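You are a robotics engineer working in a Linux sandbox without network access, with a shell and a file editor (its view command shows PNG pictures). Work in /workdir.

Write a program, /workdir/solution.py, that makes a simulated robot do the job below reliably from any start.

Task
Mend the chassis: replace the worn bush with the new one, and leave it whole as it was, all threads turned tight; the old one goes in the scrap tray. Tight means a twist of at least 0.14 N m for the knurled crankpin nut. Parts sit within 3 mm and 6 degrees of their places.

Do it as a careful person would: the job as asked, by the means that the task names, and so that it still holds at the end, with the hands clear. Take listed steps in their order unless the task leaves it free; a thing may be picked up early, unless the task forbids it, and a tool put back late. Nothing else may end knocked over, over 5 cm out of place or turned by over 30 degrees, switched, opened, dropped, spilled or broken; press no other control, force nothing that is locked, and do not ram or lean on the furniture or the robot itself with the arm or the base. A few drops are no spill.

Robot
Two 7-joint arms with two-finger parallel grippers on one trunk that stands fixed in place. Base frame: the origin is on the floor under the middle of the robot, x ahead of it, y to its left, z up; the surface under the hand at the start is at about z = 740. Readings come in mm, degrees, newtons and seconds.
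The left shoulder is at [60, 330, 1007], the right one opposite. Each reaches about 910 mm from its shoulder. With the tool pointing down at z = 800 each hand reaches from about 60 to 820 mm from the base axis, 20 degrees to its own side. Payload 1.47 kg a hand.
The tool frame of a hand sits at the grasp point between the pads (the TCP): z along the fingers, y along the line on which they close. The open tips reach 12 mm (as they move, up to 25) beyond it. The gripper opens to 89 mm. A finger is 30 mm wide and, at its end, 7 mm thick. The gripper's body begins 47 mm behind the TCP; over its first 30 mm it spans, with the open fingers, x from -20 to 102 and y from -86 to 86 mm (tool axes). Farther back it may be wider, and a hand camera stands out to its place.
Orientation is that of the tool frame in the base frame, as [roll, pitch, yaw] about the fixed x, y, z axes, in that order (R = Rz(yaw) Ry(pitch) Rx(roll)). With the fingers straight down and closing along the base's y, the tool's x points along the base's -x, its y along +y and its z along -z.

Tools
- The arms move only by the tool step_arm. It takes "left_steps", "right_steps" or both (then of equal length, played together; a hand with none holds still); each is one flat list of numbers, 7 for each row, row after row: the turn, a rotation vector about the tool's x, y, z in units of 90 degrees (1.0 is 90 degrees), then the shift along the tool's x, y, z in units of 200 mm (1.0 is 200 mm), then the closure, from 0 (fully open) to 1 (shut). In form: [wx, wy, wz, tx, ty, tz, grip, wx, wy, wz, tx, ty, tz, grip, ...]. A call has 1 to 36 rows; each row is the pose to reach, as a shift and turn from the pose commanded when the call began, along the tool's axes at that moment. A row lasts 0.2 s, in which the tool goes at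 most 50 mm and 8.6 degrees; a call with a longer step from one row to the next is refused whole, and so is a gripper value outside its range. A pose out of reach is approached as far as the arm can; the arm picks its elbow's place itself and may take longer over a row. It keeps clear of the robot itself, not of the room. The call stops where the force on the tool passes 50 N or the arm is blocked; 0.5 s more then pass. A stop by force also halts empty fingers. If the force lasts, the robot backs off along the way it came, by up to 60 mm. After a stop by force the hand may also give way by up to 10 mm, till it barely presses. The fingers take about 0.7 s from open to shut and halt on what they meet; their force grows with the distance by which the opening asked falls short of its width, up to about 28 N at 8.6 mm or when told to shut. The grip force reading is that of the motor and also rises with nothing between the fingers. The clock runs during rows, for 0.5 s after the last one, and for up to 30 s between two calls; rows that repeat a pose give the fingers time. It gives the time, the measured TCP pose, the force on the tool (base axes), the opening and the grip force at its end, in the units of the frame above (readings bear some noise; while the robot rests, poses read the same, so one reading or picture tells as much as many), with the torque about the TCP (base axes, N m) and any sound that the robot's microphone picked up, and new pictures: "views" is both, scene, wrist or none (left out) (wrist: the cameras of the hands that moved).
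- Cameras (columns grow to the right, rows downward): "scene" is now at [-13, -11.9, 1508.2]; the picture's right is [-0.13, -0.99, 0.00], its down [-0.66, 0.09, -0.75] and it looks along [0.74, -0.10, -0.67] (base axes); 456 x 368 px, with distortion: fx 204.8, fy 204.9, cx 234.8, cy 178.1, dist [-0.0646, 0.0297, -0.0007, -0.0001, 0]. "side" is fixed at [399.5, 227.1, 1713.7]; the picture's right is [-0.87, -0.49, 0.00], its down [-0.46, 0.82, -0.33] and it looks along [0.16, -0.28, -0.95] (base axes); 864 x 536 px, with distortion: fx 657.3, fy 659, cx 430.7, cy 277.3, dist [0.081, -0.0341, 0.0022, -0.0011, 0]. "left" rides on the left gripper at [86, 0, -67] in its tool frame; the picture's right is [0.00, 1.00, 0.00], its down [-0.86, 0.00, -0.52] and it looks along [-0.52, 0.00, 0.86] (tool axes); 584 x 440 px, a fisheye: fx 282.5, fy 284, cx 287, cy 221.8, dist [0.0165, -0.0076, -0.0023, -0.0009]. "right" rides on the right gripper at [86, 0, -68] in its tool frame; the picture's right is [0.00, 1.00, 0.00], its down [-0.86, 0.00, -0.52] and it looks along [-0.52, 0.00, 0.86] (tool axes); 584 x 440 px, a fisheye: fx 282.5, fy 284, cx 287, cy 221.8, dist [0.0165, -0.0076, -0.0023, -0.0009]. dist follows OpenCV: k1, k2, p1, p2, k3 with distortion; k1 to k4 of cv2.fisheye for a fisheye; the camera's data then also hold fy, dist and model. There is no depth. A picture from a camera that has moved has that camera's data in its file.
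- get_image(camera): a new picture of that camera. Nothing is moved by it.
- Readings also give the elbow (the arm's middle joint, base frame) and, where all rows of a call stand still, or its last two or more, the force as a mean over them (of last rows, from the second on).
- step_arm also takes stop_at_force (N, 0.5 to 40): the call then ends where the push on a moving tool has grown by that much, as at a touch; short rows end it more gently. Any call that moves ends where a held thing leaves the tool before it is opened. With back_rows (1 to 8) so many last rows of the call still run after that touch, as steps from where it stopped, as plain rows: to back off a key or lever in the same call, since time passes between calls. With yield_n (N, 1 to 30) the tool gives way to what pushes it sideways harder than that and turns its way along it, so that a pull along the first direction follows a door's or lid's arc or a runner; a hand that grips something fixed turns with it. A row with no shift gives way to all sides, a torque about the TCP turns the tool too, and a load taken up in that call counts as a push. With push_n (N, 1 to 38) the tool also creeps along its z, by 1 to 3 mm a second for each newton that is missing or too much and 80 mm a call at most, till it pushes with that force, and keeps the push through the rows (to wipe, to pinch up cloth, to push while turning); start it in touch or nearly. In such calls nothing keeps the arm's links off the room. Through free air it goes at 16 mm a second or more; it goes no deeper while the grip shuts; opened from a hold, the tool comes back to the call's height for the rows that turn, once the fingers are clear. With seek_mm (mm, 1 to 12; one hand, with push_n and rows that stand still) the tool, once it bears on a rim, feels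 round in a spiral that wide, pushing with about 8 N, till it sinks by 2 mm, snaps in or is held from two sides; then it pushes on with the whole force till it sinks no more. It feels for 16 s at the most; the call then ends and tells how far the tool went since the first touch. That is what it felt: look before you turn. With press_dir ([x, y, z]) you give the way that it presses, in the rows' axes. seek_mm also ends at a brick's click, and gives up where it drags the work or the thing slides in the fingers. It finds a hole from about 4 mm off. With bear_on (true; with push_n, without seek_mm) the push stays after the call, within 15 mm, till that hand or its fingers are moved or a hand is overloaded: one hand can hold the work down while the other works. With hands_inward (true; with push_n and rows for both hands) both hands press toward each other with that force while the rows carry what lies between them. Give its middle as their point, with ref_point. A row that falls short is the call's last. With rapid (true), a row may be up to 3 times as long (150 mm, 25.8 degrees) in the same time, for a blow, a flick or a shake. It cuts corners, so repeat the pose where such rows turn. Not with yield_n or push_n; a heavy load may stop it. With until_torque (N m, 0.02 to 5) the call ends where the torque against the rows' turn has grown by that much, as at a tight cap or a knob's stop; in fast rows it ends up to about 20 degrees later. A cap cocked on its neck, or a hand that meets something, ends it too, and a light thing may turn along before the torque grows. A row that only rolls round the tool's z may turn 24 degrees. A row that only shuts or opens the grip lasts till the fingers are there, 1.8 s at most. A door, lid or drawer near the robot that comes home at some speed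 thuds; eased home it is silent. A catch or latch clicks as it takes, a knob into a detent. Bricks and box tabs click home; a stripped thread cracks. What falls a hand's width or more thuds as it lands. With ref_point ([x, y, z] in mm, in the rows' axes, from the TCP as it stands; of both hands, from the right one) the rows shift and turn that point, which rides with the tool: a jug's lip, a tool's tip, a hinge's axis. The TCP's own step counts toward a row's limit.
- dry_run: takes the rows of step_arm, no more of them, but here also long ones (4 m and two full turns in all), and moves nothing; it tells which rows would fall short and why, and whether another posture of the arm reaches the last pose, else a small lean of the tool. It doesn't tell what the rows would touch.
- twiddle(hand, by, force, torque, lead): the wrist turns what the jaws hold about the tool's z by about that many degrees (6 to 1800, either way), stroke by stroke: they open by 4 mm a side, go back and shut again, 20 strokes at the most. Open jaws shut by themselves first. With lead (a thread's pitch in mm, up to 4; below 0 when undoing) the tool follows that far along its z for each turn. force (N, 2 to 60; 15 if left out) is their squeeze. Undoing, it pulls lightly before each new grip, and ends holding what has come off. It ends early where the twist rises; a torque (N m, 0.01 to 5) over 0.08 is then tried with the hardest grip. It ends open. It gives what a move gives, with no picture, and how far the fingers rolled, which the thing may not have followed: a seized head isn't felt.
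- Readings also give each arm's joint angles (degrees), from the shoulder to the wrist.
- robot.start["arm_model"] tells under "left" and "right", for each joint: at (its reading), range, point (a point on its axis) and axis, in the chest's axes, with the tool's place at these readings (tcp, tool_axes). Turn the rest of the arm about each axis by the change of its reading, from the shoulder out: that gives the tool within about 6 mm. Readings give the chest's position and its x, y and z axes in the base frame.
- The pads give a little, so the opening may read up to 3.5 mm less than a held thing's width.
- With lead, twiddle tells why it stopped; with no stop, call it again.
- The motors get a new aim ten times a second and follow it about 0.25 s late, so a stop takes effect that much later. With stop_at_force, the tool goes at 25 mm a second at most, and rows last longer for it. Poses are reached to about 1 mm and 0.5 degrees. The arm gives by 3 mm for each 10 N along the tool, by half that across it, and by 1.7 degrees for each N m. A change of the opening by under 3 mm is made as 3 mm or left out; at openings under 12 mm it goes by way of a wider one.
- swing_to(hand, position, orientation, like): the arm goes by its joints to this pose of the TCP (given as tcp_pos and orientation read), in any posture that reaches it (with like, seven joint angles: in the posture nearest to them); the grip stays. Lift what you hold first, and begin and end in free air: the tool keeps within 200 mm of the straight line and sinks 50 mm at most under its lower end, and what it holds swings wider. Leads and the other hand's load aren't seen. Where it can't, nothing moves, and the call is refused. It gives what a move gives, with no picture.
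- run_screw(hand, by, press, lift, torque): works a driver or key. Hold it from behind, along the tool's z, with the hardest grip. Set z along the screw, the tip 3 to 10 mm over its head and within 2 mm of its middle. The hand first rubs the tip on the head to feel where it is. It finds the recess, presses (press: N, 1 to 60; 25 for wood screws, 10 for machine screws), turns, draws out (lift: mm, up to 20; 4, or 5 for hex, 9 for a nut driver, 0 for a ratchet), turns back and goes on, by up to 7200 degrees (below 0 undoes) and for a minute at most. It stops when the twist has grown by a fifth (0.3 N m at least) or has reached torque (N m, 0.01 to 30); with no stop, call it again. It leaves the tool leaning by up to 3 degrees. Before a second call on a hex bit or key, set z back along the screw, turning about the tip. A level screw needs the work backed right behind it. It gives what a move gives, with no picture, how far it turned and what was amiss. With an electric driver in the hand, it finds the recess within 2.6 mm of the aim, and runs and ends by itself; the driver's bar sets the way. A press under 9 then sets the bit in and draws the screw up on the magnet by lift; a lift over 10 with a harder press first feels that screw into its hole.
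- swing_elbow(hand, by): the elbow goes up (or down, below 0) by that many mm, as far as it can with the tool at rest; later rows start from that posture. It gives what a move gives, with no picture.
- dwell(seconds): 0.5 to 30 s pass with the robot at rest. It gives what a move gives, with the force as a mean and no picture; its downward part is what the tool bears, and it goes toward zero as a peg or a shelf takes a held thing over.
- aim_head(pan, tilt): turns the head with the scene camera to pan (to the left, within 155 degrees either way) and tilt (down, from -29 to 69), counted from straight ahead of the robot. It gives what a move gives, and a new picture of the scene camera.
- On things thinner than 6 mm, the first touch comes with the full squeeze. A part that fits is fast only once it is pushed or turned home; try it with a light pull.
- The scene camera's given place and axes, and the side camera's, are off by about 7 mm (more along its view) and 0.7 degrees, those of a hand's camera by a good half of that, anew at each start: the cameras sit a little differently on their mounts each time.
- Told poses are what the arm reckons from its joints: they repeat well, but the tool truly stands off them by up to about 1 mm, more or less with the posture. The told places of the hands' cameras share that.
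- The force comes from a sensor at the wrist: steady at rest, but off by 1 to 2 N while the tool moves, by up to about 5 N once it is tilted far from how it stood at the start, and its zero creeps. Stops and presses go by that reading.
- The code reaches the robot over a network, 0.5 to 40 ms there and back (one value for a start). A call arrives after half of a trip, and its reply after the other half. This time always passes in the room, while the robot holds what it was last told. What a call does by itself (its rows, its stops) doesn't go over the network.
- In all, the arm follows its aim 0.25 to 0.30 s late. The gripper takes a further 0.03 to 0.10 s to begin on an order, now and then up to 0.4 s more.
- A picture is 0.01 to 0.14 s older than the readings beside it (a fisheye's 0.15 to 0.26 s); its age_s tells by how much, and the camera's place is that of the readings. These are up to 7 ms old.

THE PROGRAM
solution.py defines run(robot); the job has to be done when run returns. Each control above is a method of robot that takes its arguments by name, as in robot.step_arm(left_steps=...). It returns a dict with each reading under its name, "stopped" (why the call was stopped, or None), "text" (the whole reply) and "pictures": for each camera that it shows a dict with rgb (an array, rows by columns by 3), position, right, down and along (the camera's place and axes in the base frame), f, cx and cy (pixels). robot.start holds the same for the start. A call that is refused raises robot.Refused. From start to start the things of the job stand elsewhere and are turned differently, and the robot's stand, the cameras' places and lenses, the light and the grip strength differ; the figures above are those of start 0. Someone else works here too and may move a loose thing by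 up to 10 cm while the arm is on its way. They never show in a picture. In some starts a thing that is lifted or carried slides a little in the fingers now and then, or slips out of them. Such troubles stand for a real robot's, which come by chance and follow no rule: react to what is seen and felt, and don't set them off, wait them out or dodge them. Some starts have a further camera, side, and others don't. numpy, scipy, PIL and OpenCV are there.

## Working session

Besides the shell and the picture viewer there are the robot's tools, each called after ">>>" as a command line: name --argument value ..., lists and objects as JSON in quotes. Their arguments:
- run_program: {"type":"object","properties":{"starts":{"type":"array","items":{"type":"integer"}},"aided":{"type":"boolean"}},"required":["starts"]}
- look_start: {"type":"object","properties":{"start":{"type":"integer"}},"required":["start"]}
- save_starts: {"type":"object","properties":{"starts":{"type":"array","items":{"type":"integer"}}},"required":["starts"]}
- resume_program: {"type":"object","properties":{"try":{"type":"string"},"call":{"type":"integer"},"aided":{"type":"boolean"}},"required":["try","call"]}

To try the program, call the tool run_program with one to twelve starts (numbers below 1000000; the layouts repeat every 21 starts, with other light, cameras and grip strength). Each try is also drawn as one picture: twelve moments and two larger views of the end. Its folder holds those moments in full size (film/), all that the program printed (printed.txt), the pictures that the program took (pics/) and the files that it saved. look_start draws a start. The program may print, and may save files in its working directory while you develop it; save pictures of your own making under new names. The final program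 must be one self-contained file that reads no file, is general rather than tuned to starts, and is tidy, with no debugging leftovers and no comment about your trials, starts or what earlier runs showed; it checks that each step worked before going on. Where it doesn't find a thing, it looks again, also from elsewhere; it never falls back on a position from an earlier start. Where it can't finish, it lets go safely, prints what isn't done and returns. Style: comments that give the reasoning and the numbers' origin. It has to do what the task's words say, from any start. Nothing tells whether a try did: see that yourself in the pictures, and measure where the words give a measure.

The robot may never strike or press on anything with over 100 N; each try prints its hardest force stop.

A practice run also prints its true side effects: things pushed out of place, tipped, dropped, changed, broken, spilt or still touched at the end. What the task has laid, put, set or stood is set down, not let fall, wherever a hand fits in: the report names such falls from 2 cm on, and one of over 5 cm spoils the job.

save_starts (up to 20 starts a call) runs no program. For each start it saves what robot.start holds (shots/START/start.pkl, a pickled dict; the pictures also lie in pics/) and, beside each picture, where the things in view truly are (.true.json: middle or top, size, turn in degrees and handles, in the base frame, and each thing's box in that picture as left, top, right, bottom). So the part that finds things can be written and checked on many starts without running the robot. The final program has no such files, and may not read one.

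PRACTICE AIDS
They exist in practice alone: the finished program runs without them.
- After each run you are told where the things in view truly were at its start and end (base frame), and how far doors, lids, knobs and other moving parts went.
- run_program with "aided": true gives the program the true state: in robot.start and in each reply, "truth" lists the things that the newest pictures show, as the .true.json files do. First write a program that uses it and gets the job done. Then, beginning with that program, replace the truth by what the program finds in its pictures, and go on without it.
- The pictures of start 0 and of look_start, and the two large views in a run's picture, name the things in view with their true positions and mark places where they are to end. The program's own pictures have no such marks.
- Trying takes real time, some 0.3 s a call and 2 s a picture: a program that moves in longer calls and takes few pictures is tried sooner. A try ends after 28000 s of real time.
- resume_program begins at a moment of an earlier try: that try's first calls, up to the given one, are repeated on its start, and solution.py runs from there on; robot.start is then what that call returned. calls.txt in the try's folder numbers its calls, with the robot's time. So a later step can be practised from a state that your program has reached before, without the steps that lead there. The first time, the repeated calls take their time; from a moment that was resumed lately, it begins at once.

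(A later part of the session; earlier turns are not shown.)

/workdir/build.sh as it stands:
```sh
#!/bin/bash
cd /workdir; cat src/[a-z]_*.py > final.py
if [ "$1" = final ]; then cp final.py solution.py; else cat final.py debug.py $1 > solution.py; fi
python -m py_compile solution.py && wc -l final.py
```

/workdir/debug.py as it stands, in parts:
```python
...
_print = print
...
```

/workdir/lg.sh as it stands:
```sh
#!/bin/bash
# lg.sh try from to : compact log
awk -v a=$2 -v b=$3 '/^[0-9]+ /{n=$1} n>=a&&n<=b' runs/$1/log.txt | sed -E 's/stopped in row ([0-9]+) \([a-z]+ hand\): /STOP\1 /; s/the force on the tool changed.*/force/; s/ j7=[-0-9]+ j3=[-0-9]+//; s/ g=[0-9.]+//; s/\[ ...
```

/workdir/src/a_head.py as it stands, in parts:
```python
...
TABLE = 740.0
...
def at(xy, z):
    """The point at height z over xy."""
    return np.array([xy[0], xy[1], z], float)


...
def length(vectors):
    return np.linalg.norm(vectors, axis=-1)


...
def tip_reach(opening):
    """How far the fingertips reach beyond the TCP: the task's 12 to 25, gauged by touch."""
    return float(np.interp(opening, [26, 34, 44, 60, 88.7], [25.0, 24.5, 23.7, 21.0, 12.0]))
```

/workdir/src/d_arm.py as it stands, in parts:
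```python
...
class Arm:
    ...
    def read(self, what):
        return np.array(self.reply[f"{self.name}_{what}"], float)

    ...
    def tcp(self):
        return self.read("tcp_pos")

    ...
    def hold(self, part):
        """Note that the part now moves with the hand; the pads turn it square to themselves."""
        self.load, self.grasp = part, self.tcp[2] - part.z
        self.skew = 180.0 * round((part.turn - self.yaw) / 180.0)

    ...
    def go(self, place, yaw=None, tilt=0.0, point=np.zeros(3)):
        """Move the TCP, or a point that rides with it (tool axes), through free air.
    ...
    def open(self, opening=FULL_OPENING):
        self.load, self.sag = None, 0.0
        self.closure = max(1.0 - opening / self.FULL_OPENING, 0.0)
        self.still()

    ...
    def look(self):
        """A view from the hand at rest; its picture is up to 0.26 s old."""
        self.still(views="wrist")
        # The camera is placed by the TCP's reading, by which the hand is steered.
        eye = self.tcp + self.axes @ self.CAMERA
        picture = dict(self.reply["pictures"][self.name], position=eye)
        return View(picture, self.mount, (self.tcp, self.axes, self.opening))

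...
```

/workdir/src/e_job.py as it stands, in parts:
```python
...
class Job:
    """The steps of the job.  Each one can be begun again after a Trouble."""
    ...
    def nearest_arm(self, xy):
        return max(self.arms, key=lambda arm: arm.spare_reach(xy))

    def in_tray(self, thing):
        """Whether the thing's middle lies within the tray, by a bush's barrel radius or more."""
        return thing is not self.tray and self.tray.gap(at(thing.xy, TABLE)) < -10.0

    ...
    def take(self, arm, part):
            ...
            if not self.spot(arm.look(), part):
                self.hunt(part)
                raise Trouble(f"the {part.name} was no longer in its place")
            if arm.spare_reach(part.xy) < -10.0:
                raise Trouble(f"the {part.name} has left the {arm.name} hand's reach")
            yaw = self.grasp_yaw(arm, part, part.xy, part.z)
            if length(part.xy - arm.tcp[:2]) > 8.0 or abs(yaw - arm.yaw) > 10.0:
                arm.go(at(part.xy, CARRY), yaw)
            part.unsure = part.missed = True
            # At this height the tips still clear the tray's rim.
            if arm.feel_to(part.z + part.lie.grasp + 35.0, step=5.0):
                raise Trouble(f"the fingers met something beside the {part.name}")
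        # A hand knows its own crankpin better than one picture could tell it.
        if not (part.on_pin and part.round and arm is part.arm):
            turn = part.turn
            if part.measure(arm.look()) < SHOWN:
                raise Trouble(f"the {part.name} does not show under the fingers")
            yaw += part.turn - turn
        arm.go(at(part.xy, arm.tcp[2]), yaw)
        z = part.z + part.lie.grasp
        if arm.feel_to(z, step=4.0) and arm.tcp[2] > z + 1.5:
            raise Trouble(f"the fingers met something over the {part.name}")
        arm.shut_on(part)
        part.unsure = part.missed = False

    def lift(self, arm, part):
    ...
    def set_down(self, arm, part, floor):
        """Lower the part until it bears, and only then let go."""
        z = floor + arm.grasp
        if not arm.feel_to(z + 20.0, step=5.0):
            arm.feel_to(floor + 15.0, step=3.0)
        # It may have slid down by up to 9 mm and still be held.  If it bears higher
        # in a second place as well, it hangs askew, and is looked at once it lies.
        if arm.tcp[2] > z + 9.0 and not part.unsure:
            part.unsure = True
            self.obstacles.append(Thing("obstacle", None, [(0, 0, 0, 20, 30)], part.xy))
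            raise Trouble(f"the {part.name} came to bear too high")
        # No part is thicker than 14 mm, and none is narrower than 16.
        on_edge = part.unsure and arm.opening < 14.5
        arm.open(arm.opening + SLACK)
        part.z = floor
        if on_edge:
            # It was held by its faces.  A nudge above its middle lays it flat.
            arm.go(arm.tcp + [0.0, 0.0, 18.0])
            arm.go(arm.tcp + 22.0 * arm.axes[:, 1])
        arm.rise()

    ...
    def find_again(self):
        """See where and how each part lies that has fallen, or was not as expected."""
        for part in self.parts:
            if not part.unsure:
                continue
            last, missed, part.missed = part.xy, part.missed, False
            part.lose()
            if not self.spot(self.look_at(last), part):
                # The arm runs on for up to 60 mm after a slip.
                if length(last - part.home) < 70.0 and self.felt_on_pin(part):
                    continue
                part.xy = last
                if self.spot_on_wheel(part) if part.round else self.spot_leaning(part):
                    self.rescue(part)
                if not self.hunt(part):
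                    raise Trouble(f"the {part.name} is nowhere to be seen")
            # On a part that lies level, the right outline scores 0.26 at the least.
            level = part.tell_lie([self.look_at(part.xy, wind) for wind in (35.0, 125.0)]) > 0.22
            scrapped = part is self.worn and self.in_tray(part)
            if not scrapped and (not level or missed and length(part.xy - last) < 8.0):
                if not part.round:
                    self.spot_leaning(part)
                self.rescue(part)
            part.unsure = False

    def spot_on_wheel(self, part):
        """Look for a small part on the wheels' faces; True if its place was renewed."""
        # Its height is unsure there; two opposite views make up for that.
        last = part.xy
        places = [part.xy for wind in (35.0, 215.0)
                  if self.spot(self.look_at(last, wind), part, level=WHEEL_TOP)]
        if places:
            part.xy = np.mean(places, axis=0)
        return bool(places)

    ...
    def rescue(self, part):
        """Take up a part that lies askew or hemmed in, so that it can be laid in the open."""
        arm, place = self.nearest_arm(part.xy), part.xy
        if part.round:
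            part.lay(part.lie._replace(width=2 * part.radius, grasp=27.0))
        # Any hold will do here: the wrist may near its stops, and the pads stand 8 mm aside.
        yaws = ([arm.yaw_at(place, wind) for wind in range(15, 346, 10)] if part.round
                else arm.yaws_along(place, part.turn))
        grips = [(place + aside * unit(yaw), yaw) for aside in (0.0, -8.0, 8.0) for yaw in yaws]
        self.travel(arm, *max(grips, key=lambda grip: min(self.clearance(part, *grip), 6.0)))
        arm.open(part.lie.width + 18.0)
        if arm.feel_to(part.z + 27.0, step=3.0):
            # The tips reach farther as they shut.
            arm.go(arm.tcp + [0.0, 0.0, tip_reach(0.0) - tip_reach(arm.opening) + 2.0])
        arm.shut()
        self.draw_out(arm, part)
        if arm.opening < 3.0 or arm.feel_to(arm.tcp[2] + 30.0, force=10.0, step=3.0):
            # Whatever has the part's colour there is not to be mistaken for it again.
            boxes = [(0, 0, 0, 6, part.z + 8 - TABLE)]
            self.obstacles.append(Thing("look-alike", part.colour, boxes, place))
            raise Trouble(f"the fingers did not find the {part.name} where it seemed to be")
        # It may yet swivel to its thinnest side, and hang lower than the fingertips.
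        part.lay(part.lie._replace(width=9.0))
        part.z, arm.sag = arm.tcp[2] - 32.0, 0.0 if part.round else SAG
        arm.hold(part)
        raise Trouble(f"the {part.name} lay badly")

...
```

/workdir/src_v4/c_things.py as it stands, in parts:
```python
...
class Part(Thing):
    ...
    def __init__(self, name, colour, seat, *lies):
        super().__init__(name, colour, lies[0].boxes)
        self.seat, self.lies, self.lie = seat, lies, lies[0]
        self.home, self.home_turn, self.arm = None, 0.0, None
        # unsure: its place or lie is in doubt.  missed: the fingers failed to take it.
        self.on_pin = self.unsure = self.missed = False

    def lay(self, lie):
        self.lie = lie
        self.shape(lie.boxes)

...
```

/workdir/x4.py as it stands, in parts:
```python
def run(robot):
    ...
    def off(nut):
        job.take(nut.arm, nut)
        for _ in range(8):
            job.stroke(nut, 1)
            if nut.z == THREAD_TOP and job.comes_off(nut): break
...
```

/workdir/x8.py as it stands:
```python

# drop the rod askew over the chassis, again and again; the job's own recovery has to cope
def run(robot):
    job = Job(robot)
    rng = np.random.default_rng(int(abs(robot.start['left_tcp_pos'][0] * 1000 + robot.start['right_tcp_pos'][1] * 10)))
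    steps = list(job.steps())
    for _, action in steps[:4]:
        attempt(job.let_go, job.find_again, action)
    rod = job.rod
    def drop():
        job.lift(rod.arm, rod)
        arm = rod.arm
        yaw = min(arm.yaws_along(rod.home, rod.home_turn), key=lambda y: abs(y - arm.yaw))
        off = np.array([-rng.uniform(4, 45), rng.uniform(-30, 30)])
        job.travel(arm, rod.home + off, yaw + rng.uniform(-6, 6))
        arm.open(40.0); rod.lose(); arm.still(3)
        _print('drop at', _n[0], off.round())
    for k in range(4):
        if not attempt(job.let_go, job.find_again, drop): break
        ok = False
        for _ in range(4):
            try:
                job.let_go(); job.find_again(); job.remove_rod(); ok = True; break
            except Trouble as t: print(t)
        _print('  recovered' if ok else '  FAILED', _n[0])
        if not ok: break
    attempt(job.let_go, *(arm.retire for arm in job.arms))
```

View /workdir/runs/030_start2103/pics/433_right.png

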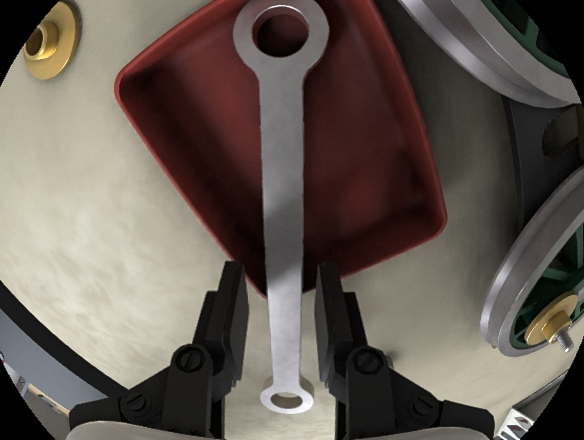

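```bash
cd /workdir; ./lg.sh 030_start2101 112 215 170 | grep -v '^ T' | cut -c1-150 | head -150
```

```text
112 254s l still<drop p=[623.5 27.6 874.6] yaw=85 F=[0.3 -0.1 0.1] Mz=0.00 w=39.6 
113 255s l roll<go<travel p=[624.1 27.3 875. ] yaw=7 F=[0.4 -0.1 -0.1] Mz=-0.01 w=39.6 
114 256s l go<travel<look_at p=[623.3 27.1 874.8] yaw=7 F=[0.3 -0.1 0.2] Mz=-0.01 w=39.6 
115 257s l still<open<look_at p=[623.3 27.1 874.8] yaw=7 F=[0.3 -0.1 0.1] Mz=-0.01 w=59.7 
116 258s l still<look<look p=[623.3 27.1 874.8] yaw=7 F=[0.3 0. 0.1] Mz=0.00 w=59.7 
 match rod share=0.56 [575.8 22.6] 88
117 260s l go<travel<look_at p=[574.7 23.6 875. ] yaw=4 F=[0.5 -0.1 0. ] Mz=0.00 w=59.7 
118 261s l still<open<look_at p=[574.8 23.4 875. ] yaw=4 F=[0.6 0. 0. ] Mz=0.01 w=59.7 
119 262s l still<look<look p=[574.8 23.4 875. ] yaw=4 F=[0.5 -0.2 0.1] Mz=0.00 w=59.7 
120 263s l roll<go<travel p=[575.3 23.2 875.6] yaw=95 F=[0.3 0. 0.1] Mz=0.00 w=59.7 
121 264s l go<travel<look_at p=[576. 22.3 874.4] yaw=94 F=[0.1 -0.5 0.5] Mz=0.00 w=59.7 
122 264s l still<open<look_at p=[575.9 22.6 874.5] yaw=94 F=[0.2 -0.1 0.2] Mz=-0.01 w=59.7 
123 265s l still<look<look p=[575.9 22.6 874.5] yaw=94 F=[0.1 -0.2 0. ] Mz=-0.01 w=59.7 
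 fit rod score=0.18 [576.26, 29.9, 740.0] dz=0.0 turn=87.06 spans=(14, 14, 0, 6)
 fit rod score=0.17 [585.59, 33.24, 740.0] dz=0.0 turn=86.36 spans=(14, 14, 0, 6)
 tell_lie rod rod_outline [575.8 22.6] 87.60000000000002 score=0.18
124 268s l roll<go<travel p=[576.2 22.4 874.8] yaw=4 F=[0.4 0.1 -0.2] Mz=-0.01 w=59.7 
125 269s l go<travel<sight p=[515.6 22.5 949.6] yaw=1 F=[0.3 -0.5 0.5] Mz=-0.01 w=59.7 
126 270s l still<open<sight p=[515.6 22.5 949.6] yaw=1 F=[0.2 -0.1 0.1] Mz=-0.01 w=88.7 
127 271s l still<look<look p=[515.6 22.5 949.6] yaw=1 F=[0.6 -0.3 0.1] Mz=-0.01 w=88.7 
 match rod share=0.52 [755.8 -22.4] 94
128 273s l roll<go<travel p=[515.8 22.8 950.1] yaw=86 F=[0.5 0. 0. ] Mz=-0.01 w=88.7 
129 274s l go<travel<sight p=[662.5 24.3 949.7] yaw=93 F=[0.5 0. 0.1] Mz=0.01 w=88.7 
130 275s l still<open<sight p=[662.4 24.2 949.6] yaw=93 F=[0.3 0.1 0.2] Mz=-0.01 w=88.7 
131 276s l still<look<look p=[662.4 24.2 949.8] yaw=93 F=[0.2 0. 0.1] Mz=-0.01 w=88.7 
 match rod share=0.44 [580.8 27.6] 86
132 278s l roll<go<travel p=[662.5 24.4 949.3] yaw=274 F=[0.4 0.2 0. ] Mz=0.00 w=88.7 
133 279s l go<travel<sight p=[662.6 24.2 950.8] yaw=273 F=[0.3 -0.1 0.2] Mz=-0.01 w=88.7 
134 280s l still<open<sight p=[662.6 24.2 950.6] yaw=273 F=[0.3 0. 0.2] Mz=0.00 w=88.7 
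135 280s l still<look<look p=[662.6 24.2 950.6] yaw=273 F=[0.3 -0.1 0.1] Mz=0.00 w=88.7 
 match rod share=0.43 [578.3 20.1] 86
 spot_leaning False [575.8 22.6] z=740.0 turn=88
136 282s l go<travel<rescue p=[575.5 22.7 875.9] yaw=268 F=[0.2 0.1 0.3] Mz=-0.01 w=88.7 
137 283s l still<open<rescue p=[575.6 22.3 874.9] yaw=268 F=[0.3 0. 0.2] Mz=-0.01 w=34.3 
138 291s l feel_to<rescue<find_again p=[575.7 22.3 766.7] yaw=268 F=[0.3 0. 0.4] Mz=-0.01 w=34.3 
139 292s l still<shut<rescue p=[575.4 22.3 766.8] yaw=268 F=[-0.6 0. 0.5] Mz=-0.02 w=10.0 
140 295s l feel_to<rescue<find_again p=[575.5 22.6 797. ] yaw=268 F=[0.2 0.2 -2.9] Mz=-0.01 w=10.0 
!!! the rod lay badly
141 296s l go<rise<travel p=[575.4 23.2 910. ] yaw=268 F=[0.3 -0.1 -2.8] Mz=0.00 w=10.0 
142 298s l go<travel<put_aside p=[429.6 69.2 909.7] yaw=268 F=[0.3 0. -2.5] Mz=-0.01 w=10.0 
143 298s l still<look<look p=[430.1 69.3 909.8] yaw=268 F=[0.2 -0.1 -2.7] Mz=-0.01 w=10.0 
 match left nut share=0.89 [532.7 91.2] 0
 match right nut share=0.87 [549.7 -10.2] 0
144 302s l feel_to<set_down<put_aside p=[430.1 69.8 834.3] yaw=268 F=[0.2 0.4 0.5] Mz=0.00 w=0.0 STOP17 the held thing left the tool; the commanded po
!!! the rod slipped from the fingers
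145 304s l still<open<let_go p=[430.1 69.9 834.3] yaw=268 F=[0.3 0.3 0.5] Mz=0.00 w=38.1 
146 304s l go<rise<let_go p=[430.1 70.2 874.7] yaw=268 F=[0.2 0.1 0. ] Mz=0.00 w=38.1 
147 307s l roll<go<travel p=[429.6 69.9 874.8] yaw=-0 F=[0.1 0.5 0.2] Mz=0.00 w=38.1 
148 308s l go<travel<look_at p=[430.8 69.7 875.1] yaw=-0 F=[0.1 0.1 0.2] Mz=-0.01 w=38.1 
149 309s l still<open<look_at p=[430.8 69.8 875. ] yaw=-0 F=[0.2 0.1 0.3] Mz=0.00 w=60.0 
150 310s l still<look<look p=[430.8 69.8 875. ] yaw=-0 F=[-0.1 0.2 0. ] Mz=-0.01 w=60.0 
 match rod share=0.60 [440.1 82.3] 86
151 312s l go<travel<look_at p=[439.9 82. 875.4] yaw=2 F=[0.1 0.2 0.2] Mz=0.00 w=60.0 
152 313s l still<open<look_at p=[439.9 82. 875.2] yaw=2 F=[0.2 0.1 0.2] Mz=0.00 w=60.0 
153 313s l still<look<look p=[439.9 82. 875.2] yaw=2 F=[0.1 0. 0.2] Mz=0.00 w=60.0 
154 315s l roll<go<travel p=[439.8 82. 875.2] yaw=92 F=[0.2 0.3 0.3] Mz=0.00 w=60.0 
155 315s l go<travel<look_at p=[439.7 81.8 875. ] yaw=92 F=[0. 0.1 0.1] Mz=0.00 w=60.0 
156 316s l still<open<look_at p=[439.7 81.8 875. ] yaw=92 F=[0. 0.2 0.2] Mz=0.00 w=60.0 
157 317s l still<look<look p=[439.7 81.8 875. ] yaw=92 F=[0.2 0.1 0.2] Mz=0.00 w=60.0 
 fit rod score=0.18 [434.93, 75.99, 740.0] dz=0.0 turn=87.31 spans=(14, 14, 0, 6)
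 fit rod score=0.16 [444.2, 78.86, 740.0] dz=0.0 turn=86.69 spans=(14, 14, 0, 6)
 tell_lie rod rod_outline [440.1 82.3] 85.60000000000002 score=0.17
158 319s l roll<go<travel p=[440.4 82.4 874.9] yaw=2 F=[0.2 0.2 0.3] Mz=0.00 w=60.0 
159 321s l go<travel<sight p=[378.9 82.1 949.9] yaw=-3 F=[0.4 0.3 0. ] Mz=0.00 w=60.0 
160 322s l still<open<sight p=[379.7 82.3 950. ] yaw=-3 F=[0.1 0.2 0. ] Mz=-0.01 w=88.7 
161 322s l still<look<look p=[379.7 82.3 949.9] yaw=-3 F=[0. 0.2 0.1] Mz=-0.01 w=88.7 
 match rod share=0.45 [415.1 77.3] 88
162 324s l roll<go<travel p=[380.1 81.5 950.1] yaw=86 F=[0.1 -0.1 -0.2] Mz=0.00 w=88.7 
163 325s l go<travel<sight p=[415. 78.1 949.3] yaw=87 F=[-0.1 0.1 0.1] Mz=-0.01 w=88.7 
164 326s l still<open<sight p=[415. 78.1 949.6] yaw=87 F=[-0.1 0.2 0.4] Mz=-0.01 w=88.7 
165 326s l still<look<look p=[414.9 78.1 949.6] yaw=87 F=[-0.1 0.3 0.1] Mz=0.00 w=88.7 
 match rod share=0.44 [430.1 82.3] 88
 spot_leaning True [432.2 75.9] z=753.9 turn=88
166 328s l go<travel<rescue p=[431.9 75.1 875.6] yaw=87 F=[0.3 0.1 0.4] Mz=-0.01 w=88.7 
167 329s l still<open<rescue p=[431.5 75.7 874.9] yaw=87 F=[0.2 0.3 0.2] Mz=0.01 w=33.7 
168 336s l feel_to<rescue<find_again p=[431.8 75.4 781.2] yaw=87 F=[0.2 0.2 0.3] Mz=0.00 w=33.7 
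169 337s l still<shut<rescue p=[431.6 75.2 781.2] yaw=87 F=[-0.1 -0.6 0.3] Mz=-0.04 w=10.0 
170 340s l feel_to<rescue<find_again p=[432. 75.3 811.1] yaw=87 F=[-0.1 0.3 -3. ] Mz=0.00 w=10.0 
!!! the rod lay badly
171 341s l go<rise<travel p=[431. 75.9 909.8] yaw=87 F=[0.3 0.1 -3.4] Mz=-0.01 w=10.0 
172 342s l go<travel<put_aside p=[431.3 69.7 910.3] yaw=87 F=[0.2 0.3 -2.7] Mz=0.00 w=10.0 
173 343s l still<look<look p=[431.3 69.9 910.2] yaw=87 F=[0.1 0.3 -2.8] Mz=-0.01 w=10.0 
 match new bush share=0.96 [547.7 219.4] 0
 match left nut share=0.95 [532.7 91.2] 0
 match right nut share=0.94 [549.7 -10.2] 0
174 349s l feel_to<set_down<put_aside p=[431.3 69.6 792. ] yaw=87 F=[0.1 0.1 -2.7] Mz=0.00 w=10.0 
175 351s l feel_to<set_down<put_aside p=[431.5 69.5 781.1] yaw=87 F=[0.1 0. -2.3] Mz=0.02 w=10.0 STOP7 force
176 352s l feel_to<set_down<put_aside p=[431.4 69.5 781.2] yaw=87 F=[-0.2 0.3 -2.3] Mz=-0.03 w=10.0 STOP3 force
177 353s l still<open<set_down p=[431.5 69.4 781.3] yaw=87 F=[0.2 0.2 0.3] Mz=0.00 w=23.6 
178 353s l go<set_down<put_aside p=[430.4 70.2 798.4] yaw=87 F=[0.2 0.1 0.2] Mz=0.00 w=23.6 
179 354s l go<set_down<put_aside p=[409.7 70.4 798.5] yaw=87 F=[0.1 0.1 0.2] Mz=-0.01 w=23.6 
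180 355s l go<rise<set_down p=[409.5 70.2 876.4] yaw=87 F=[0.3 -0.1 0.2] Mz=-0.01 w=23.6 
181 356s l roll<go<travel p=[409.4 70.2 875.9] yaw=-2 F=[0.5 0.1 0.2] Mz=-0.01 w=23.6 
182 357s l go<travel<look_at p=[431.1 70.1 874.6] yaw=0 F=[0.2 -0.1 0.3] Mz=0.00 w=23.6 
183 358s l still<open<look_at p=[431.3 70.1 874.6] yaw=0 F=[0.2 0.1 0.1] Mz=0.00 w=59.7 
184 359s l still<look<look p=[431.3 70.1 874.6] yaw=0 F=[0.1 0. 0.2] Mz=-0.01 w=59.7 
 match rod share=0.61 [441.4 74.5] 85
185 361s l go<travel<look_at p=[441. 74.4 874.8] yaw=1 F=[0.3 0. 0.2] Mz=0.00 w=59.7 
186 362s l still<open<look_at p=[440.9 74.3 874.8] yaw=1 F=[0.2 0. -0.1] Mz=0.00 w=59.7 
187 363s l still<look<look p=[440.9 74.4 874.8] yaw=1 F=[0.1 0.1 0.1] Mz=0.00 w=59.7 
188 364s l roll<go<travel p=[441.4 74. 874.6] yaw=92 F=[0.1 -0.1 0.2] Mz=0.00 w=59.7 
189 365s l go<travel<look_at p=[441.3 74.9 875.4] yaw=91 F=[0.1 0.1 0.3] Mz=0.00 w=59.7 
190 365s l still<open<look_at p=[441.4 74.7 875.4] yaw=91 F=[0.2 -0.1 0.2] Mz=0.00 w=59.7 
191 366s l still<look<look p=[441.4 74.7 875.4] yaw=91 F=[0.2 0.1 0. ] Mz=0.00 w=59.7 
 fit rod score=0.18 [435.5, 69.04, 740.0] dz=0.0 turn=87.11 spans=(14, 14, 0, 6)
 fit rod score=0.16 [428.2, 67.6, 740.0] dz=0.0 turn=87.58 spans=(14, 14, 0, 6)
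 tell_lie rod rod_outline [441.4 74.5] 85.39999999999999 score=0.17
192 369s l roll<go<travel p=[441.5 74.6 874.9] yaw=1 F=[0.2 -0.1 0. ] Mz=-0.01 w=59.7 
193 370s l go<travel<sight p=[380.6 74.7 950.4] yaw=-4 F=[0. 0.3 0.3] Mz=-0.01 w=59.7 
194 371s l still<open<sight p=[380.9 74.4 950.6] yaw=-4 F=[0.2 0.1 0.1] Mz=0.00 w=88.7 
195 372s l still<look<look p=[381. 74.4 950.6] yaw=-4 F=[0.1 0. 0.1] Mz=0.00 w=88.7 
 match rod share=0.45 [416.4 69.5] 87
196 374s l roll<go<travel p=[381.8 74.7 950.5] yaw=85 F=[0.1 0.2 0. ] Mz=0.00 w=88.7 
197 375s l go<travel<sight p=[416.4 69.1 949.4] yaw=87 F=[0.1 0. 0.2] Mz=-0.01 w=88.7 
198 375s l still<open<sight p=[416.1 69.2 949.5] yaw=87 F=[0.1 0. 0.2] Mz=-0.01 w=88.7 
199 376s l still<look<look p=[416.1 69.2 949.6] yaw=87 F=[0. 0. 0.2] Mz=-0.01 w=88.7 
 match rod share=0.43 [431.4 74.5] 87
 spot_leaning True [433.5 67.9] z=753.6 turn=87
200 378s l go<travel<rescue p=[433.8 68.1 875.8] yaw=87 F=[0. -0.1 0.7] Mz=0.01 w=88.7 
201 379s l still<open<rescue p=[433.3 68.2 875.1] yaw=87 F=[0.2 -0.1 0.2] Mz=-0.01 w=34.3 
202 386s l feel_to<rescue<find_again p=[433. 67.4 780.3] yaw=88 F=[0.2 0.1 0.4] Mz=0.00 w=34.3 
203 387s l still<shut<rescue p=[433. 67.4 780.4] yaw=87 F=[0. -0.1 0.6] Mz=0.01 w=10.0 
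204 390s l feel_to<rescue<find_again p=[433.3 67.5 811.6] yaw=88 F=[0.4 0.2 -3.2] Mz=0.00 w=10.0 
!!! the rod lay badly
205 391s l go<rise<travel p=[433.1 68.4 909.3] yaw=88 F=[0.2 0.1 -3.3] Mz=-0.01 w=10.0 
206 392s l go<travel<put_aside p=[430. 89.2 909.2] yaw=88 F=[0.2 -0.2 -2.6] Mz=-0.01 w=10.0 
207 393s l still<look<look p=[430.1 89. 909.2] yaw=88 F=[0.1 0. -2.8] Mz=-0.01 w=10.0 
 match new bush share=0.98 [547.7 219.4] 0
 match left nut share=0.97 [532.7 91.2] 0
 match right nut share=0.95 [549.7 -10.2] 0
208 399s l feel_to<set_down<put_aside p=[430.1 89.3 792. ] yaw=88 F=[0.1 0.1 -2.7] Mz=0.00 w=10.0 
209 401s l feel_to<set_down<put_aside p=[431.3 89.4 780.5] yaw=88 F=[-0.1 -0.1 -2.1] Mz=-0.03 w=10.0 STOP8 force
210 402s l feel_to<set_down<put_aside p=[431.4 89. 780.5] yaw=88 F=[0. 0.1 -2.4] Mz=0.01 w=10.0 STOP3 force
211 403s l still<open<set_down p=[430.5 89.5 780.7] yaw=88 F=[-0.1 -0.1 0.1] Mz=0.00 w=23.6 
212 404s l go<set_down<put_aside p=[430.5 89.7 798.4] yaw=88 F=[0.1 0. 0.5] Mz=-0.02 w=23.6 
213 404s l go<set_down<put_aside p=[408.6 90.5 798.3] yaw=88 F=[0. 0.1 0.2] Mz=-0.02 w=23.6 
214 405s l go<rise<set_down p=[408.1 89.9 874.6] yaw=88 F=[0.3 -0.2 0.2] Mz=0.00 w=23.6 
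215 406s l go<retire p=[408.5 90. 960.4] yaw=88 F=[0.3 -0.1 0.3] Mz=0.01 w=23.6 
```

View /workdir/runs/030_start2101/film.png

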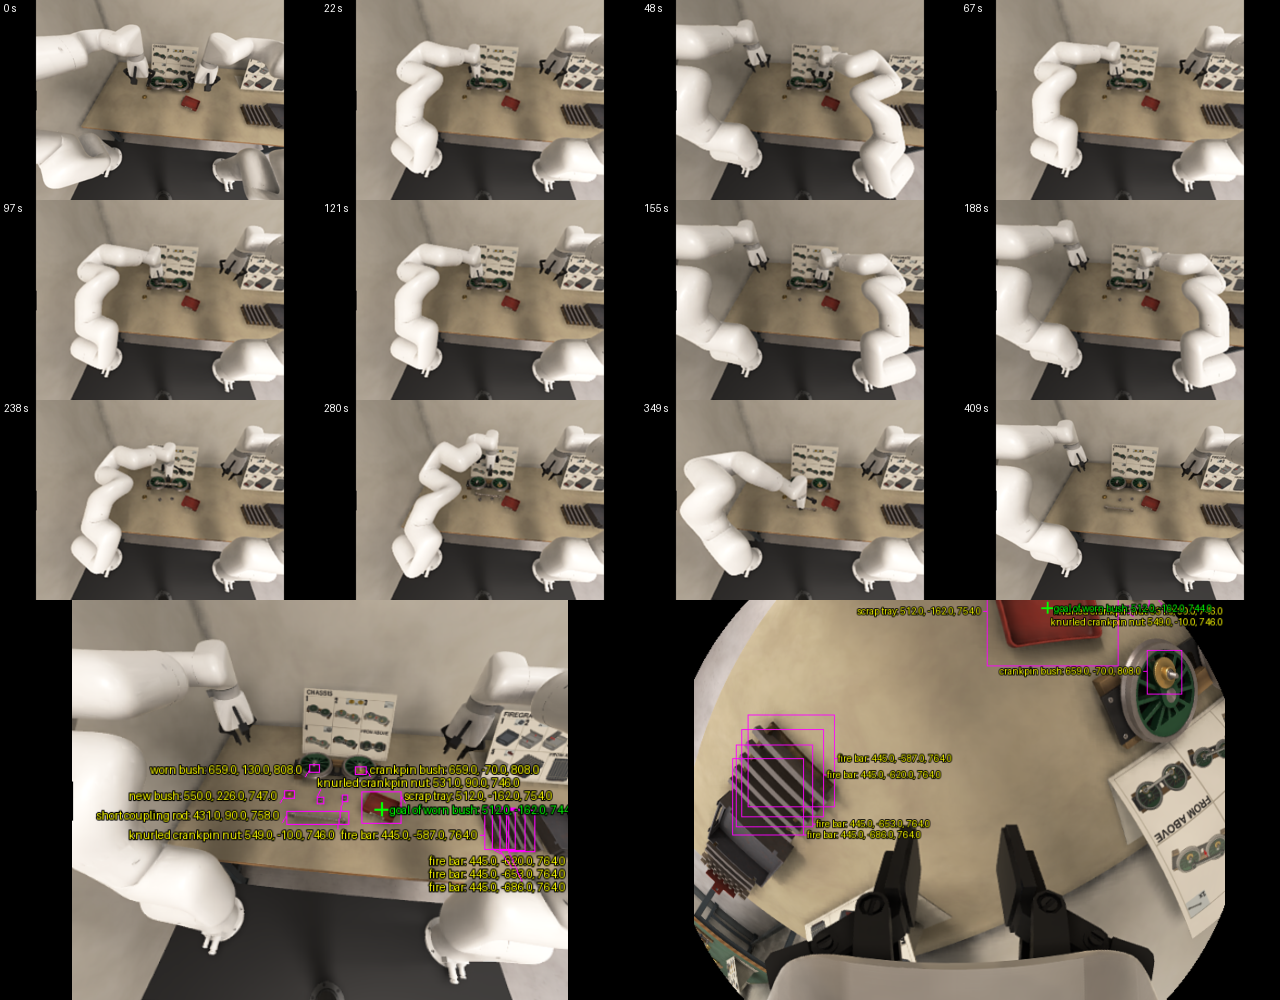

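```bash
cd /workdir; rm -rf src_v5; cp -r src src_v5
python - <<'E'
import re
def sub(path, a, b):
    s = open(path).read(); assert s.count(a) == 1, (path, a, s.count(a)); open(path, 'w').write(s.replace(a, b))
sub('src/c_things.py', """        # unsure: its place or lie is in doubt.  missed: the fingers failed to take it.
        self.on_pin = self.unsure = self.missed = False
""", """        # unsure: its place or lie is in doubt.  misses: failures in a row to take it.
        self.on_pin, self.unsure, self.misses = False, False, 0
""")
sub('src/e_job.py', "            part.unsure = part.missed = True\n", "            part.unsure, part.misses = True, part.misses + 1\n")
sub('src/e_job.py', "        part.unsure = part.missed = False\n", "        part.unsure, part.misses = False, 0\n")
sub('src/e_job.py', "            last, missed, part.missed = part.xy, part.missed, False\n", "            last = part.xy\n")
sub('src/e_job.py', """            scrapped = part is self.worn and self.in_tray(part)
            if not scrapped and (not level or missed and length(part.xy - last) < 8.0):
""", """            # That it has moved explains one miss, but not a second.
            hemmed_in = part.misses > (length(part.xy - last) > 8.0)
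            scrapped = part is self.worn and self.in_tray(part)
            if not scrapped and (hemmed_in or not level):
""")
sub('src/e_job.py', """        arm, place = self.nearest_arm(part.xy), part.xy
        if part.round:
            part.lay(part.lie._replace(width=2 * part.radius, grasp=27.0))
""", """        arm, place, part.misses = self.nearest_arm(part.xy), part.xy, 0
        if part.round:
            part.lay(part.lie._replace(width=2 * part.radius, grasp=27.0))
""")
sub('src/e_job.py', """            # It was held by its faces.  A nudge above its middle lays it flat.
            arm.go(arm.tcp + [0.0, 0.0, 18.0])
""", """            # It was held by its faces.  A nudge 20 mm up, over its middle, lays it flat.
            arm.go(at(arm.tcp, max(arm.tcp[2], floor + 20.0 + tip_reach(arm.opening))))
""")
sub('src/e_job.py', "            hemmed_in = part.misses > (length(part.xy - last) > 8.0)\n", "            hemmed_in = part.misses > (1 if length(part.xy - last) > 8.0 else 0)\n")
sub('x8.py', "for _ in range(4):\n            try", "for _ in range(8):\n            try")
E
grep -n "missed" src/*.py; awk 'length>100' src/*.py; ./build.sh x8.py
```

```text
1431 final.py
```

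>>> run_program --starts '[2101,2103,2108,2109,2110,2111]' --aided true

```text
start 2101: the program ran to its end; ended at 430 s after 252 calls; force stops 0; side effects: none; picture: runs/031_start2101/film.png
truly, at the start (base frame, mm): new bush middle [550.0, 226.0, 747.0], turned -43.0 degrees; crankpin bush middle [659.0, -70.0, 808.0], turned -90.0 degrees; short coupling rod middle [659.0, 30.0, 810.0], turned -90.0 degrees; knurled crankpin nut middle [659.0, 130.0, 822.0], turned -90.0 degrees; knurled crankpin nut middle [659.0, -70.0, 822.0], turned -90.0 degrees; worn bush middle [659.0, 130.0, 808.0], turned -90.0 degrees; tray top [512.0, -162.0, 744.0], turned -113.0 degrees; scrap tray middle [512.0, -162.0, 754.0], turned -113.0 degrees
truly, at the end (base frame, mm): new bush middle [550.0, 226.0, 747.0], turned -43.0 degrees; crankpin bush middle [659.0, -70.0, 808.0], turned -87.0 degrees; short coupling rod middle [494.0, 34.0, 745.0], turned -119.0 degrees; knurled crankpin nut middle [501.0, 93.0, 746.0], turned 7.0 degrees; knurled crankpin nut middle [518.0, -8.0, 746.0], turned -34.0 degrees; worn bush middle [659.0, 130.0, 808.0], turned -90.0 degrees; tray top [511.0, -164.0, 744.0], turned -114.0 degrees; scrap tray middle [511.0, -164.0, 754.0], turned -114.0 degrees; fire bar middle [445.0, -587.0, 764.0], turned 0.0 degrees; fire bar middle [445.0, -620.0, 764.0], turned 0.0 degrees; fire bar middle [445.0, -653.0, 764.0], turned 0.0 degrees; fire bar middle [445.0, -686.0, 764.0], turned 0.0 degrees
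[107] Trouble: the rod slipped from the fingers.
drop at 134 [-35.  -4.]
  recovered 145
drop at 158 [-20. -18.]
  recovered 169
drop at 182 [-33. -21.]
  recovered 193
drop at 206 [-42.  15.]
  recovered 250

start 2103: the program ran to its end; ended at 622 s after 373 calls; force stops 0; side effects: none; picture: runs/031_start2103/film.png
truly, at the start (base frame, mm): new bush middle [484.0, 102.0, 747.0], turned 62.0 degrees; crankpin bush middle [659.0, -170.0, 808.0], turned -90.0 degrees; short coupling rod middle [659.0, -70.0, 810.0], turned -90.0 degrees; knurled crankpin nut middle [659.0, 30.0, 822.0], turned -90.0 degrees; knurled crankpin nut middle [659.0, -170.0, 822.0], turned -90.0 degrees; worn bush middle [659.0, 30.0, 808.0], turned -90.0 degrees; tray top [561.0, -23.0, 744.0], turned 87.0 degrees; scrap tray middle [561.0, -23.0, 754.0], turned 87.0 degrees
truly, at the end (base frame, mm): new bush middle [484.0, 102.0, 747.0], turned 62.0 degrees; crankpin bush middle [659.0, -170.0, 808.0], turned -89.0 degrees; short coupling rod middle [590.0, -67.0, 773.0], turned -86.0 degrees; knurled crankpin nut middle [550.0, 190.0, 746.0], turned 40.0 degrees; knurled crankpin nut middle [530.0, -230.0, 746.0], turned -35.0 degrees; worn bush middle [659.0, 30.0, 808.0], turned -91.0 degrees; tray top [560.0, -23.0, 744.0], turned 88.0 degrees; fire bar middle [445.0, -687.0, 764.0], turned 0.0 degrees; scrap tray middle [560.0, -23.0, 754.0], turned 88.0 degrees
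drop at 108 [-8. 13.]
[137] the rod lay badly
  recovered 156
drop at 169 [-42. -16.]
[193] the rod lay badly
[232] the rod lay badly
  recovered 253
drop at 266 [-43.  16.]
  recovered 277
[283] Trouble: the rod does not show under the fingers.
[302] Trouble: the rod does not show under the fingers.
[328] Trouble: the rod lay badly.
drop at 360 [-39.  10.]
  recovered 371

start 2108: the program ran to its end; ended at 358 s after 195 calls; force stops 0; side effects: none; picture: runs/031_start2108/film.png
truly, at the start (base frame, mm): new bush middle [523.0, 308.0, 747.0], turned 137.0 degrees; crankpin bush middle [609.0, -20.0, 808.0], turned -90.0 degrees; short coupling rod middle [609.0, 80.0, 810.0], turned -90.0 degrees; knurled crankpin nut middle [609.0, 180.0, 822.0], turned -90.0 degrees; knurled crankpin nut middle [609.0, -20.0, 822.0], turned -90.0 degrees; worn bush middle [609.0, 180.0, 808.0], turned -90.0 degrees; tray top [600.0, -283.0, 744.0], turned -87.0 degrees; scrap tray middle [600.0, -283.0, 754.0], turned -87.0 degrees
truly, at the end (base frame, mm): new bush middle [523.0, 308.0, 747.0], turned 137.0 degrees; crankpin bush middle [609.0, -20.0, 808.0], turned -90.0 degrees; short coupling rod middle [554.0, 59.0, 745.0], turned -96.0 degrees; knurled crankpin nut middle [441.0, 184.0, 746.0], turned 15.0 degrees; knurled crankpin nut middle [491.0, -91.0, 746.0], turned -34.0 degrees; worn bush middle [609.0, 180.0, 808.0], turned -91.0 degrees; tray top [600.0, -283.0, 744.0], turned -87.0 degrees; scrap tray middle [600.0, -283.0, 754.0], turned -87.0 degrees; fire bar middle [395.0, -537.0, 764.0], turned 0.0 degrees; fire bar middle [395.0, -570.0, 764.0], turned 0.0 degrees; fire bar middle [395.0, -603.0, 764.0],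 turned 0.0 degrees; fire bar middle [395.0, -636.0, 764.0], turned 0.0 degrees; fire bar middle [395.0, -669.0, 764.0], turned 0.0 degrees
drop at 110 [-39.  17.]
  recovered 121
drop at 134 [-20.  -7.]
  recovered 145
drop at 158 [ -8. -19.]
  recovered 169
drop at 182 [-26. -13.]
  recovered 193

start 2109: the program ran to its end; ended at 403 s after 221 calls; force stops 0; side effects: none; picture: runs/031_start2109/film.png
truly, at the start (base frame, mm): new bush middle [602.0, 142.0, 747.0], turned 6.0 degrees; crankpin bush middle [659.0, -20.0, 808.0], turned -90.0 degrees; short coupling rod middle [659.0, 80.0, 810.0], turned -90.0 degrees; knurled crankpin nut middle [659.0, 180.0, 822.0], turned -90.0 degrees; knurled crankpin nut middle [659.0, -20.0, 822.0], turned -90.0 degrees; worn bush middle [659.0, 180.0, 808.0], turned -90.0 degrees; tray top [635.0, -241.0, 744.0], turned -90.0 degrees; scrap tray middle [635.0, -241.0, 754.0], turned -90.0 degrees
truly, at the end (base frame, mm): new bush middle [606.0, 112.0, 747.0], turned 9.0 degrees; crankpin bush middle [659.0, -20.0, 808.0], turned -90.0 degrees; short coupling rod middle [551.0, 78.0, 745.0], turned -54.0 degrees; knurled crankpin nut middle [550.0, 309.0, 746.0], turned 28.0 degrees; knurled crankpin nut middle [531.0, -89.0, 746.0], turned -39.0 degrees; worn bush middle [659.0, 180.0, 808.0], turned -92.0 degrees; tray top [635.0, -241.0, 744.0], turned -90.0 degrees; scrap tray middle [635.0, -241.0, 754.0], turned -90.0 degrees; fire bar middle [445.0, -537.0, 764.0], turned 0.0 degrees; fire bar middle [445.0, -570.0, 764.0], turned 0.0 degrees; fire bar middle [445.0, -603.0, 764.0], turned 0.0 degrees; fire bar middle [445.0, -636.0, 764.0], turned 0.0 degrees;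 fire bar middle [445.0, -669.0, 764.0], turned 0.0 degrees; chassis leaflet middle [907.0, 174.0, 873.0], turned -98.0 degrees
drop at 110 [-29.  -4.]
  recovered 121
drop at 135 [-39. -19.]
  recovered 146
drop at 159 [-21.  22.]
  recovered 170
[181] Trouble: the rod slipped from the fingers.
drop at 208 [-44.   5.]
  recovered 219

start 2110: the program ran to its end; ended at 432 s after 245 calls; force stops 0; side effects: none; picture: runs/031_start2110/film.png
truly, at the start (base frame, mm): new bush middle [514.0, 281.0, 747.0], turned -166.0 degrees; crankpin bush middle [609.0, 30.0, 808.0], turned -90.0 degrees; short coupling rod middle [609.0, 130.0, 810.0], turned -90.0 degrees; knurled crankpin nut middle [609.0, 230.0, 822.0], turned -90.0 degrees; knurled crankpin nut middle [609.0, 30.0, 822.0], turned -90.0 degrees; worn bush middle [609.0, 230.0, 808.0], turned -90.0 degrees; tray top [627.0, -177.0, 744.0], turned -74.0 degrees; scrap tray middle [627.0, -177.0, 754.0], turned -74.0 degrees
truly, at the end (base frame, mm): new bush middle [510.0, 283.0, 747.0], turned -169.0 degrees; crankpin bush middle [609.0, 30.0, 808.0], turned -92.0 degrees; short coupling rod middle [555.0, 168.0, 745.0], turned -98.0 degrees; knurled crankpin nut middle [530.0, 391.0, 746.0], turned 39.0 degrees; knurled crankpin nut middle [489.0, -50.0, 746.0], turned 13.0 degrees; worn bush middle [609.0, 230.0, 808.0], turned -90.0 degrees; tray top [627.0, -177.0, 744.0], turned -74.0 degrees; fire bar middle [395.0, -487.0, 764.0], turned 0.0 degrees; scrap tray middle [627.0, -177.0, 754.0], turned -74.0 degrees; fire bar middle [395.0, -520.0, 764.0], turned 0.0 degrees; fire bar middle [395.0, -553.0, 764.0], turned 0.0 degrees; chassis leaflet middle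 [832.0, 191.0, 873.0], turned -94.0 degrees; fire bar middle [395.0, -586.0, 764.0], turned 0.0 degrees; fire bar middle [395.0, -619.0, 764.0], turned 0.0 degrees
drop at 122 [-37.  25.]
  recovered 133
drop at 146 [-27.  -6.]
  recovered 157
drop at 170 [-11. -14.]
[198] the rod lay badly
  recovered 219
drop at 232 [-7. 12.]
  recovered 243

start 2111: the program ran to its end; ended at 420 s after 233 calls; force stops 0; side effects: none; picture: runs/031_start2111/film.png
truly, at the start (base frame, mm): new bush middle [560.0, 259.0, 747.0], turned 90.0 degrees; crankpin bush middle [659.0, -20.0, 808.0], turned -90.0 degrees; short coupling rod middle [659.0, 80.0, 810.0], turned -90.0 degrees; knurled crankpin nut middle [659.0, 180.0, 822.0], turned -90.0 degrees; knurled crankpin nut middle [659.0, -20.0, 822.0], turned -90.0 degrees; worn bush middle [659.0, 180.0, 808.0], turned -90.0 degrees; tray top [590.0, -198.0, 744.0], turned -52.0 degrees; scrap tray middle [590.0, -198.0, 754.0], turned -52.0 degrees
truly, at the end (base frame, mm): new bush middle [560.0, 259.0, 747.0], turned 90.0 degrees; crankpin bush middle [659.0, -20.0, 808.0], turned -91.0 degrees; short coupling rod middle [550.0, 65.0, 745.0], turned -90.0 degrees; knurled crankpin nut middle [505.0, 152.0, 746.0], turned 8.0 degrees; knurled crankpin nut middle [520.0, -54.0, 746.0], turned -30.0 degrees; worn bush middle [659.0, 180.0, 808.0], turned -129.0 degrees; tray top [590.0, -198.0, 744.0], turned -52.0 degrees; scrap tray middle [590.0, -198.0, 754.0], turned -52.0 degrees; fire bar middle [445.0, -537.0, 764.0], turned 0.0 degrees; fire bar middle [445.0, -570.0, 764.0], turned 0.0 degrees; fire bar middle [445.0, -603.0, 764.0], turned 0.0 degrees; fire bar middle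 [445.0, -636.0, 764.0], turned 0.0 degrees; fire bar middle [445.0, -669.0, 764.0], turned 0.0 degrees; chassis leaflet middle [938.0, 206.0, 873.0], turned -89.0 degrees
drop at 110 [ -9. -18.]
  recovered 121
drop at 136 [-17. -17.]
  recovered 147
drop at 162 [-20. -10.]
[186] the rod lay badly
  recovered 207
drop at 220 [-22. -14.]
  recovered 231
```

```bash
cd /workdir; cat > x9.py <<'E'

def run(robot):
    job = Job(robot); arm = job.arms[0]; rod = job.rod
    arm.closure = 1.0
    rod.xy = arm.tcp[:2]; rod.turn = 88; rod.unsure = True
    rod.lay(rod.lie._replace(width=9.0)); rod.z = arm.tcp[2] - 32; arm.hold(rod)
    _print(arm.tcp, arm.opening)
    job.set_down(arm, rod, TABLE)
    arm.look()
E
./build.sh x9.py; sed -n 170,176p runs/030_start2101/calls.txt | cut -c1-120
```

```text
1431 final.py
170 340.1 s step_arm
171 341.2 s step_arm
172 341.9 s step_arm
173 342.6 s step_arm
174 348.9 s step_arm
175 350.8 s step_arm
176 351.8 s step_arm
```

>>> resume_program --try "030_start2101" --call 173 --aided true

```text
start 2101: the program ran to its end; ended at 355 s after 8 calls; force stops 0; side effects: none; picture: runs/032_start2101/film.png
truly, at the start (base frame, mm): new bush middle [550.0, 226.0, 747.0], turned -43.0 degrees; crankpin bush middle [659.0, -70.0, 808.0], turned -90.0 degrees; short coupling rod middle [659.0, 30.0, 810.0], turned -90.0 degrees; knurled crankpin nut middle [659.0, 130.0, 822.0], turned -90.0 degrees; knurled crankpin nut middle [659.0, -70.0, 822.0], turned -90.0 degrees; worn bush middle [659.0, 130.0, 808.0], turned -90.0 degrees; tray top [512.0, -162.0, 744.0], turned -113.0 degrees; scrap tray middle [512.0, -162.0, 754.0], turned -113.0 degrees
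truly, at the end (base frame, mm): new bush middle [550.0, 226.0, 747.0], turned -43.0 degrees; crankpin bush middle [659.0, -70.0, 808.0], turned -90.0 degrees; short coupling rod middle [413.0, 69.0, 745.0], turned -92.0 degrees; knurled crankpin nut middle [531.0, 90.0, 746.0], turned 18.0 degrees; knurled crankpin nut middle [549.0, -10.0, 746.0], turned -20.0 degrees; worn bush middle [659.0, 130.0, 808.0], turned -91.0 degrees; tray top [512.0, -162.0, 744.0], turned -113.0 degrees; scrap tray middle [512.0, -162.0, 754.0], turned -113.0 degrees; fire bar middle [445.0, -587.0, 764.0], turned 0.0 degrees; fire bar middle [445.0, -620.0, 764.0], turned 0.0 degrees; fire bar middle [445.0, -653.0, 764.0], turned 0.0 degrees; fire bar middle [445.0, -686.0, 764.0], turned 0.0 degrees
[431.2  69.8 910.3] 10.0
```

```bash
cd /workdir; ./build.sh final; cp solution.py final_v2.py; rm -rf src_v6; cp -r src src_v6; python -m pyflakes solution.py 2>&1 | head; grep -nE "open\(['\"]|pickle|truth|import " solution.py; awk 'length>100' solution.py | wc -l
```

```text
1431 final.py
python3.13: No module named pyflakes
13:import itertools
14:import math
15:from collections import namedtuple
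17:import cv2
18:import numpy as np
19:from scipy.optimize import least_squares
20:from scipy.spatial.transform import Rotation
0
```

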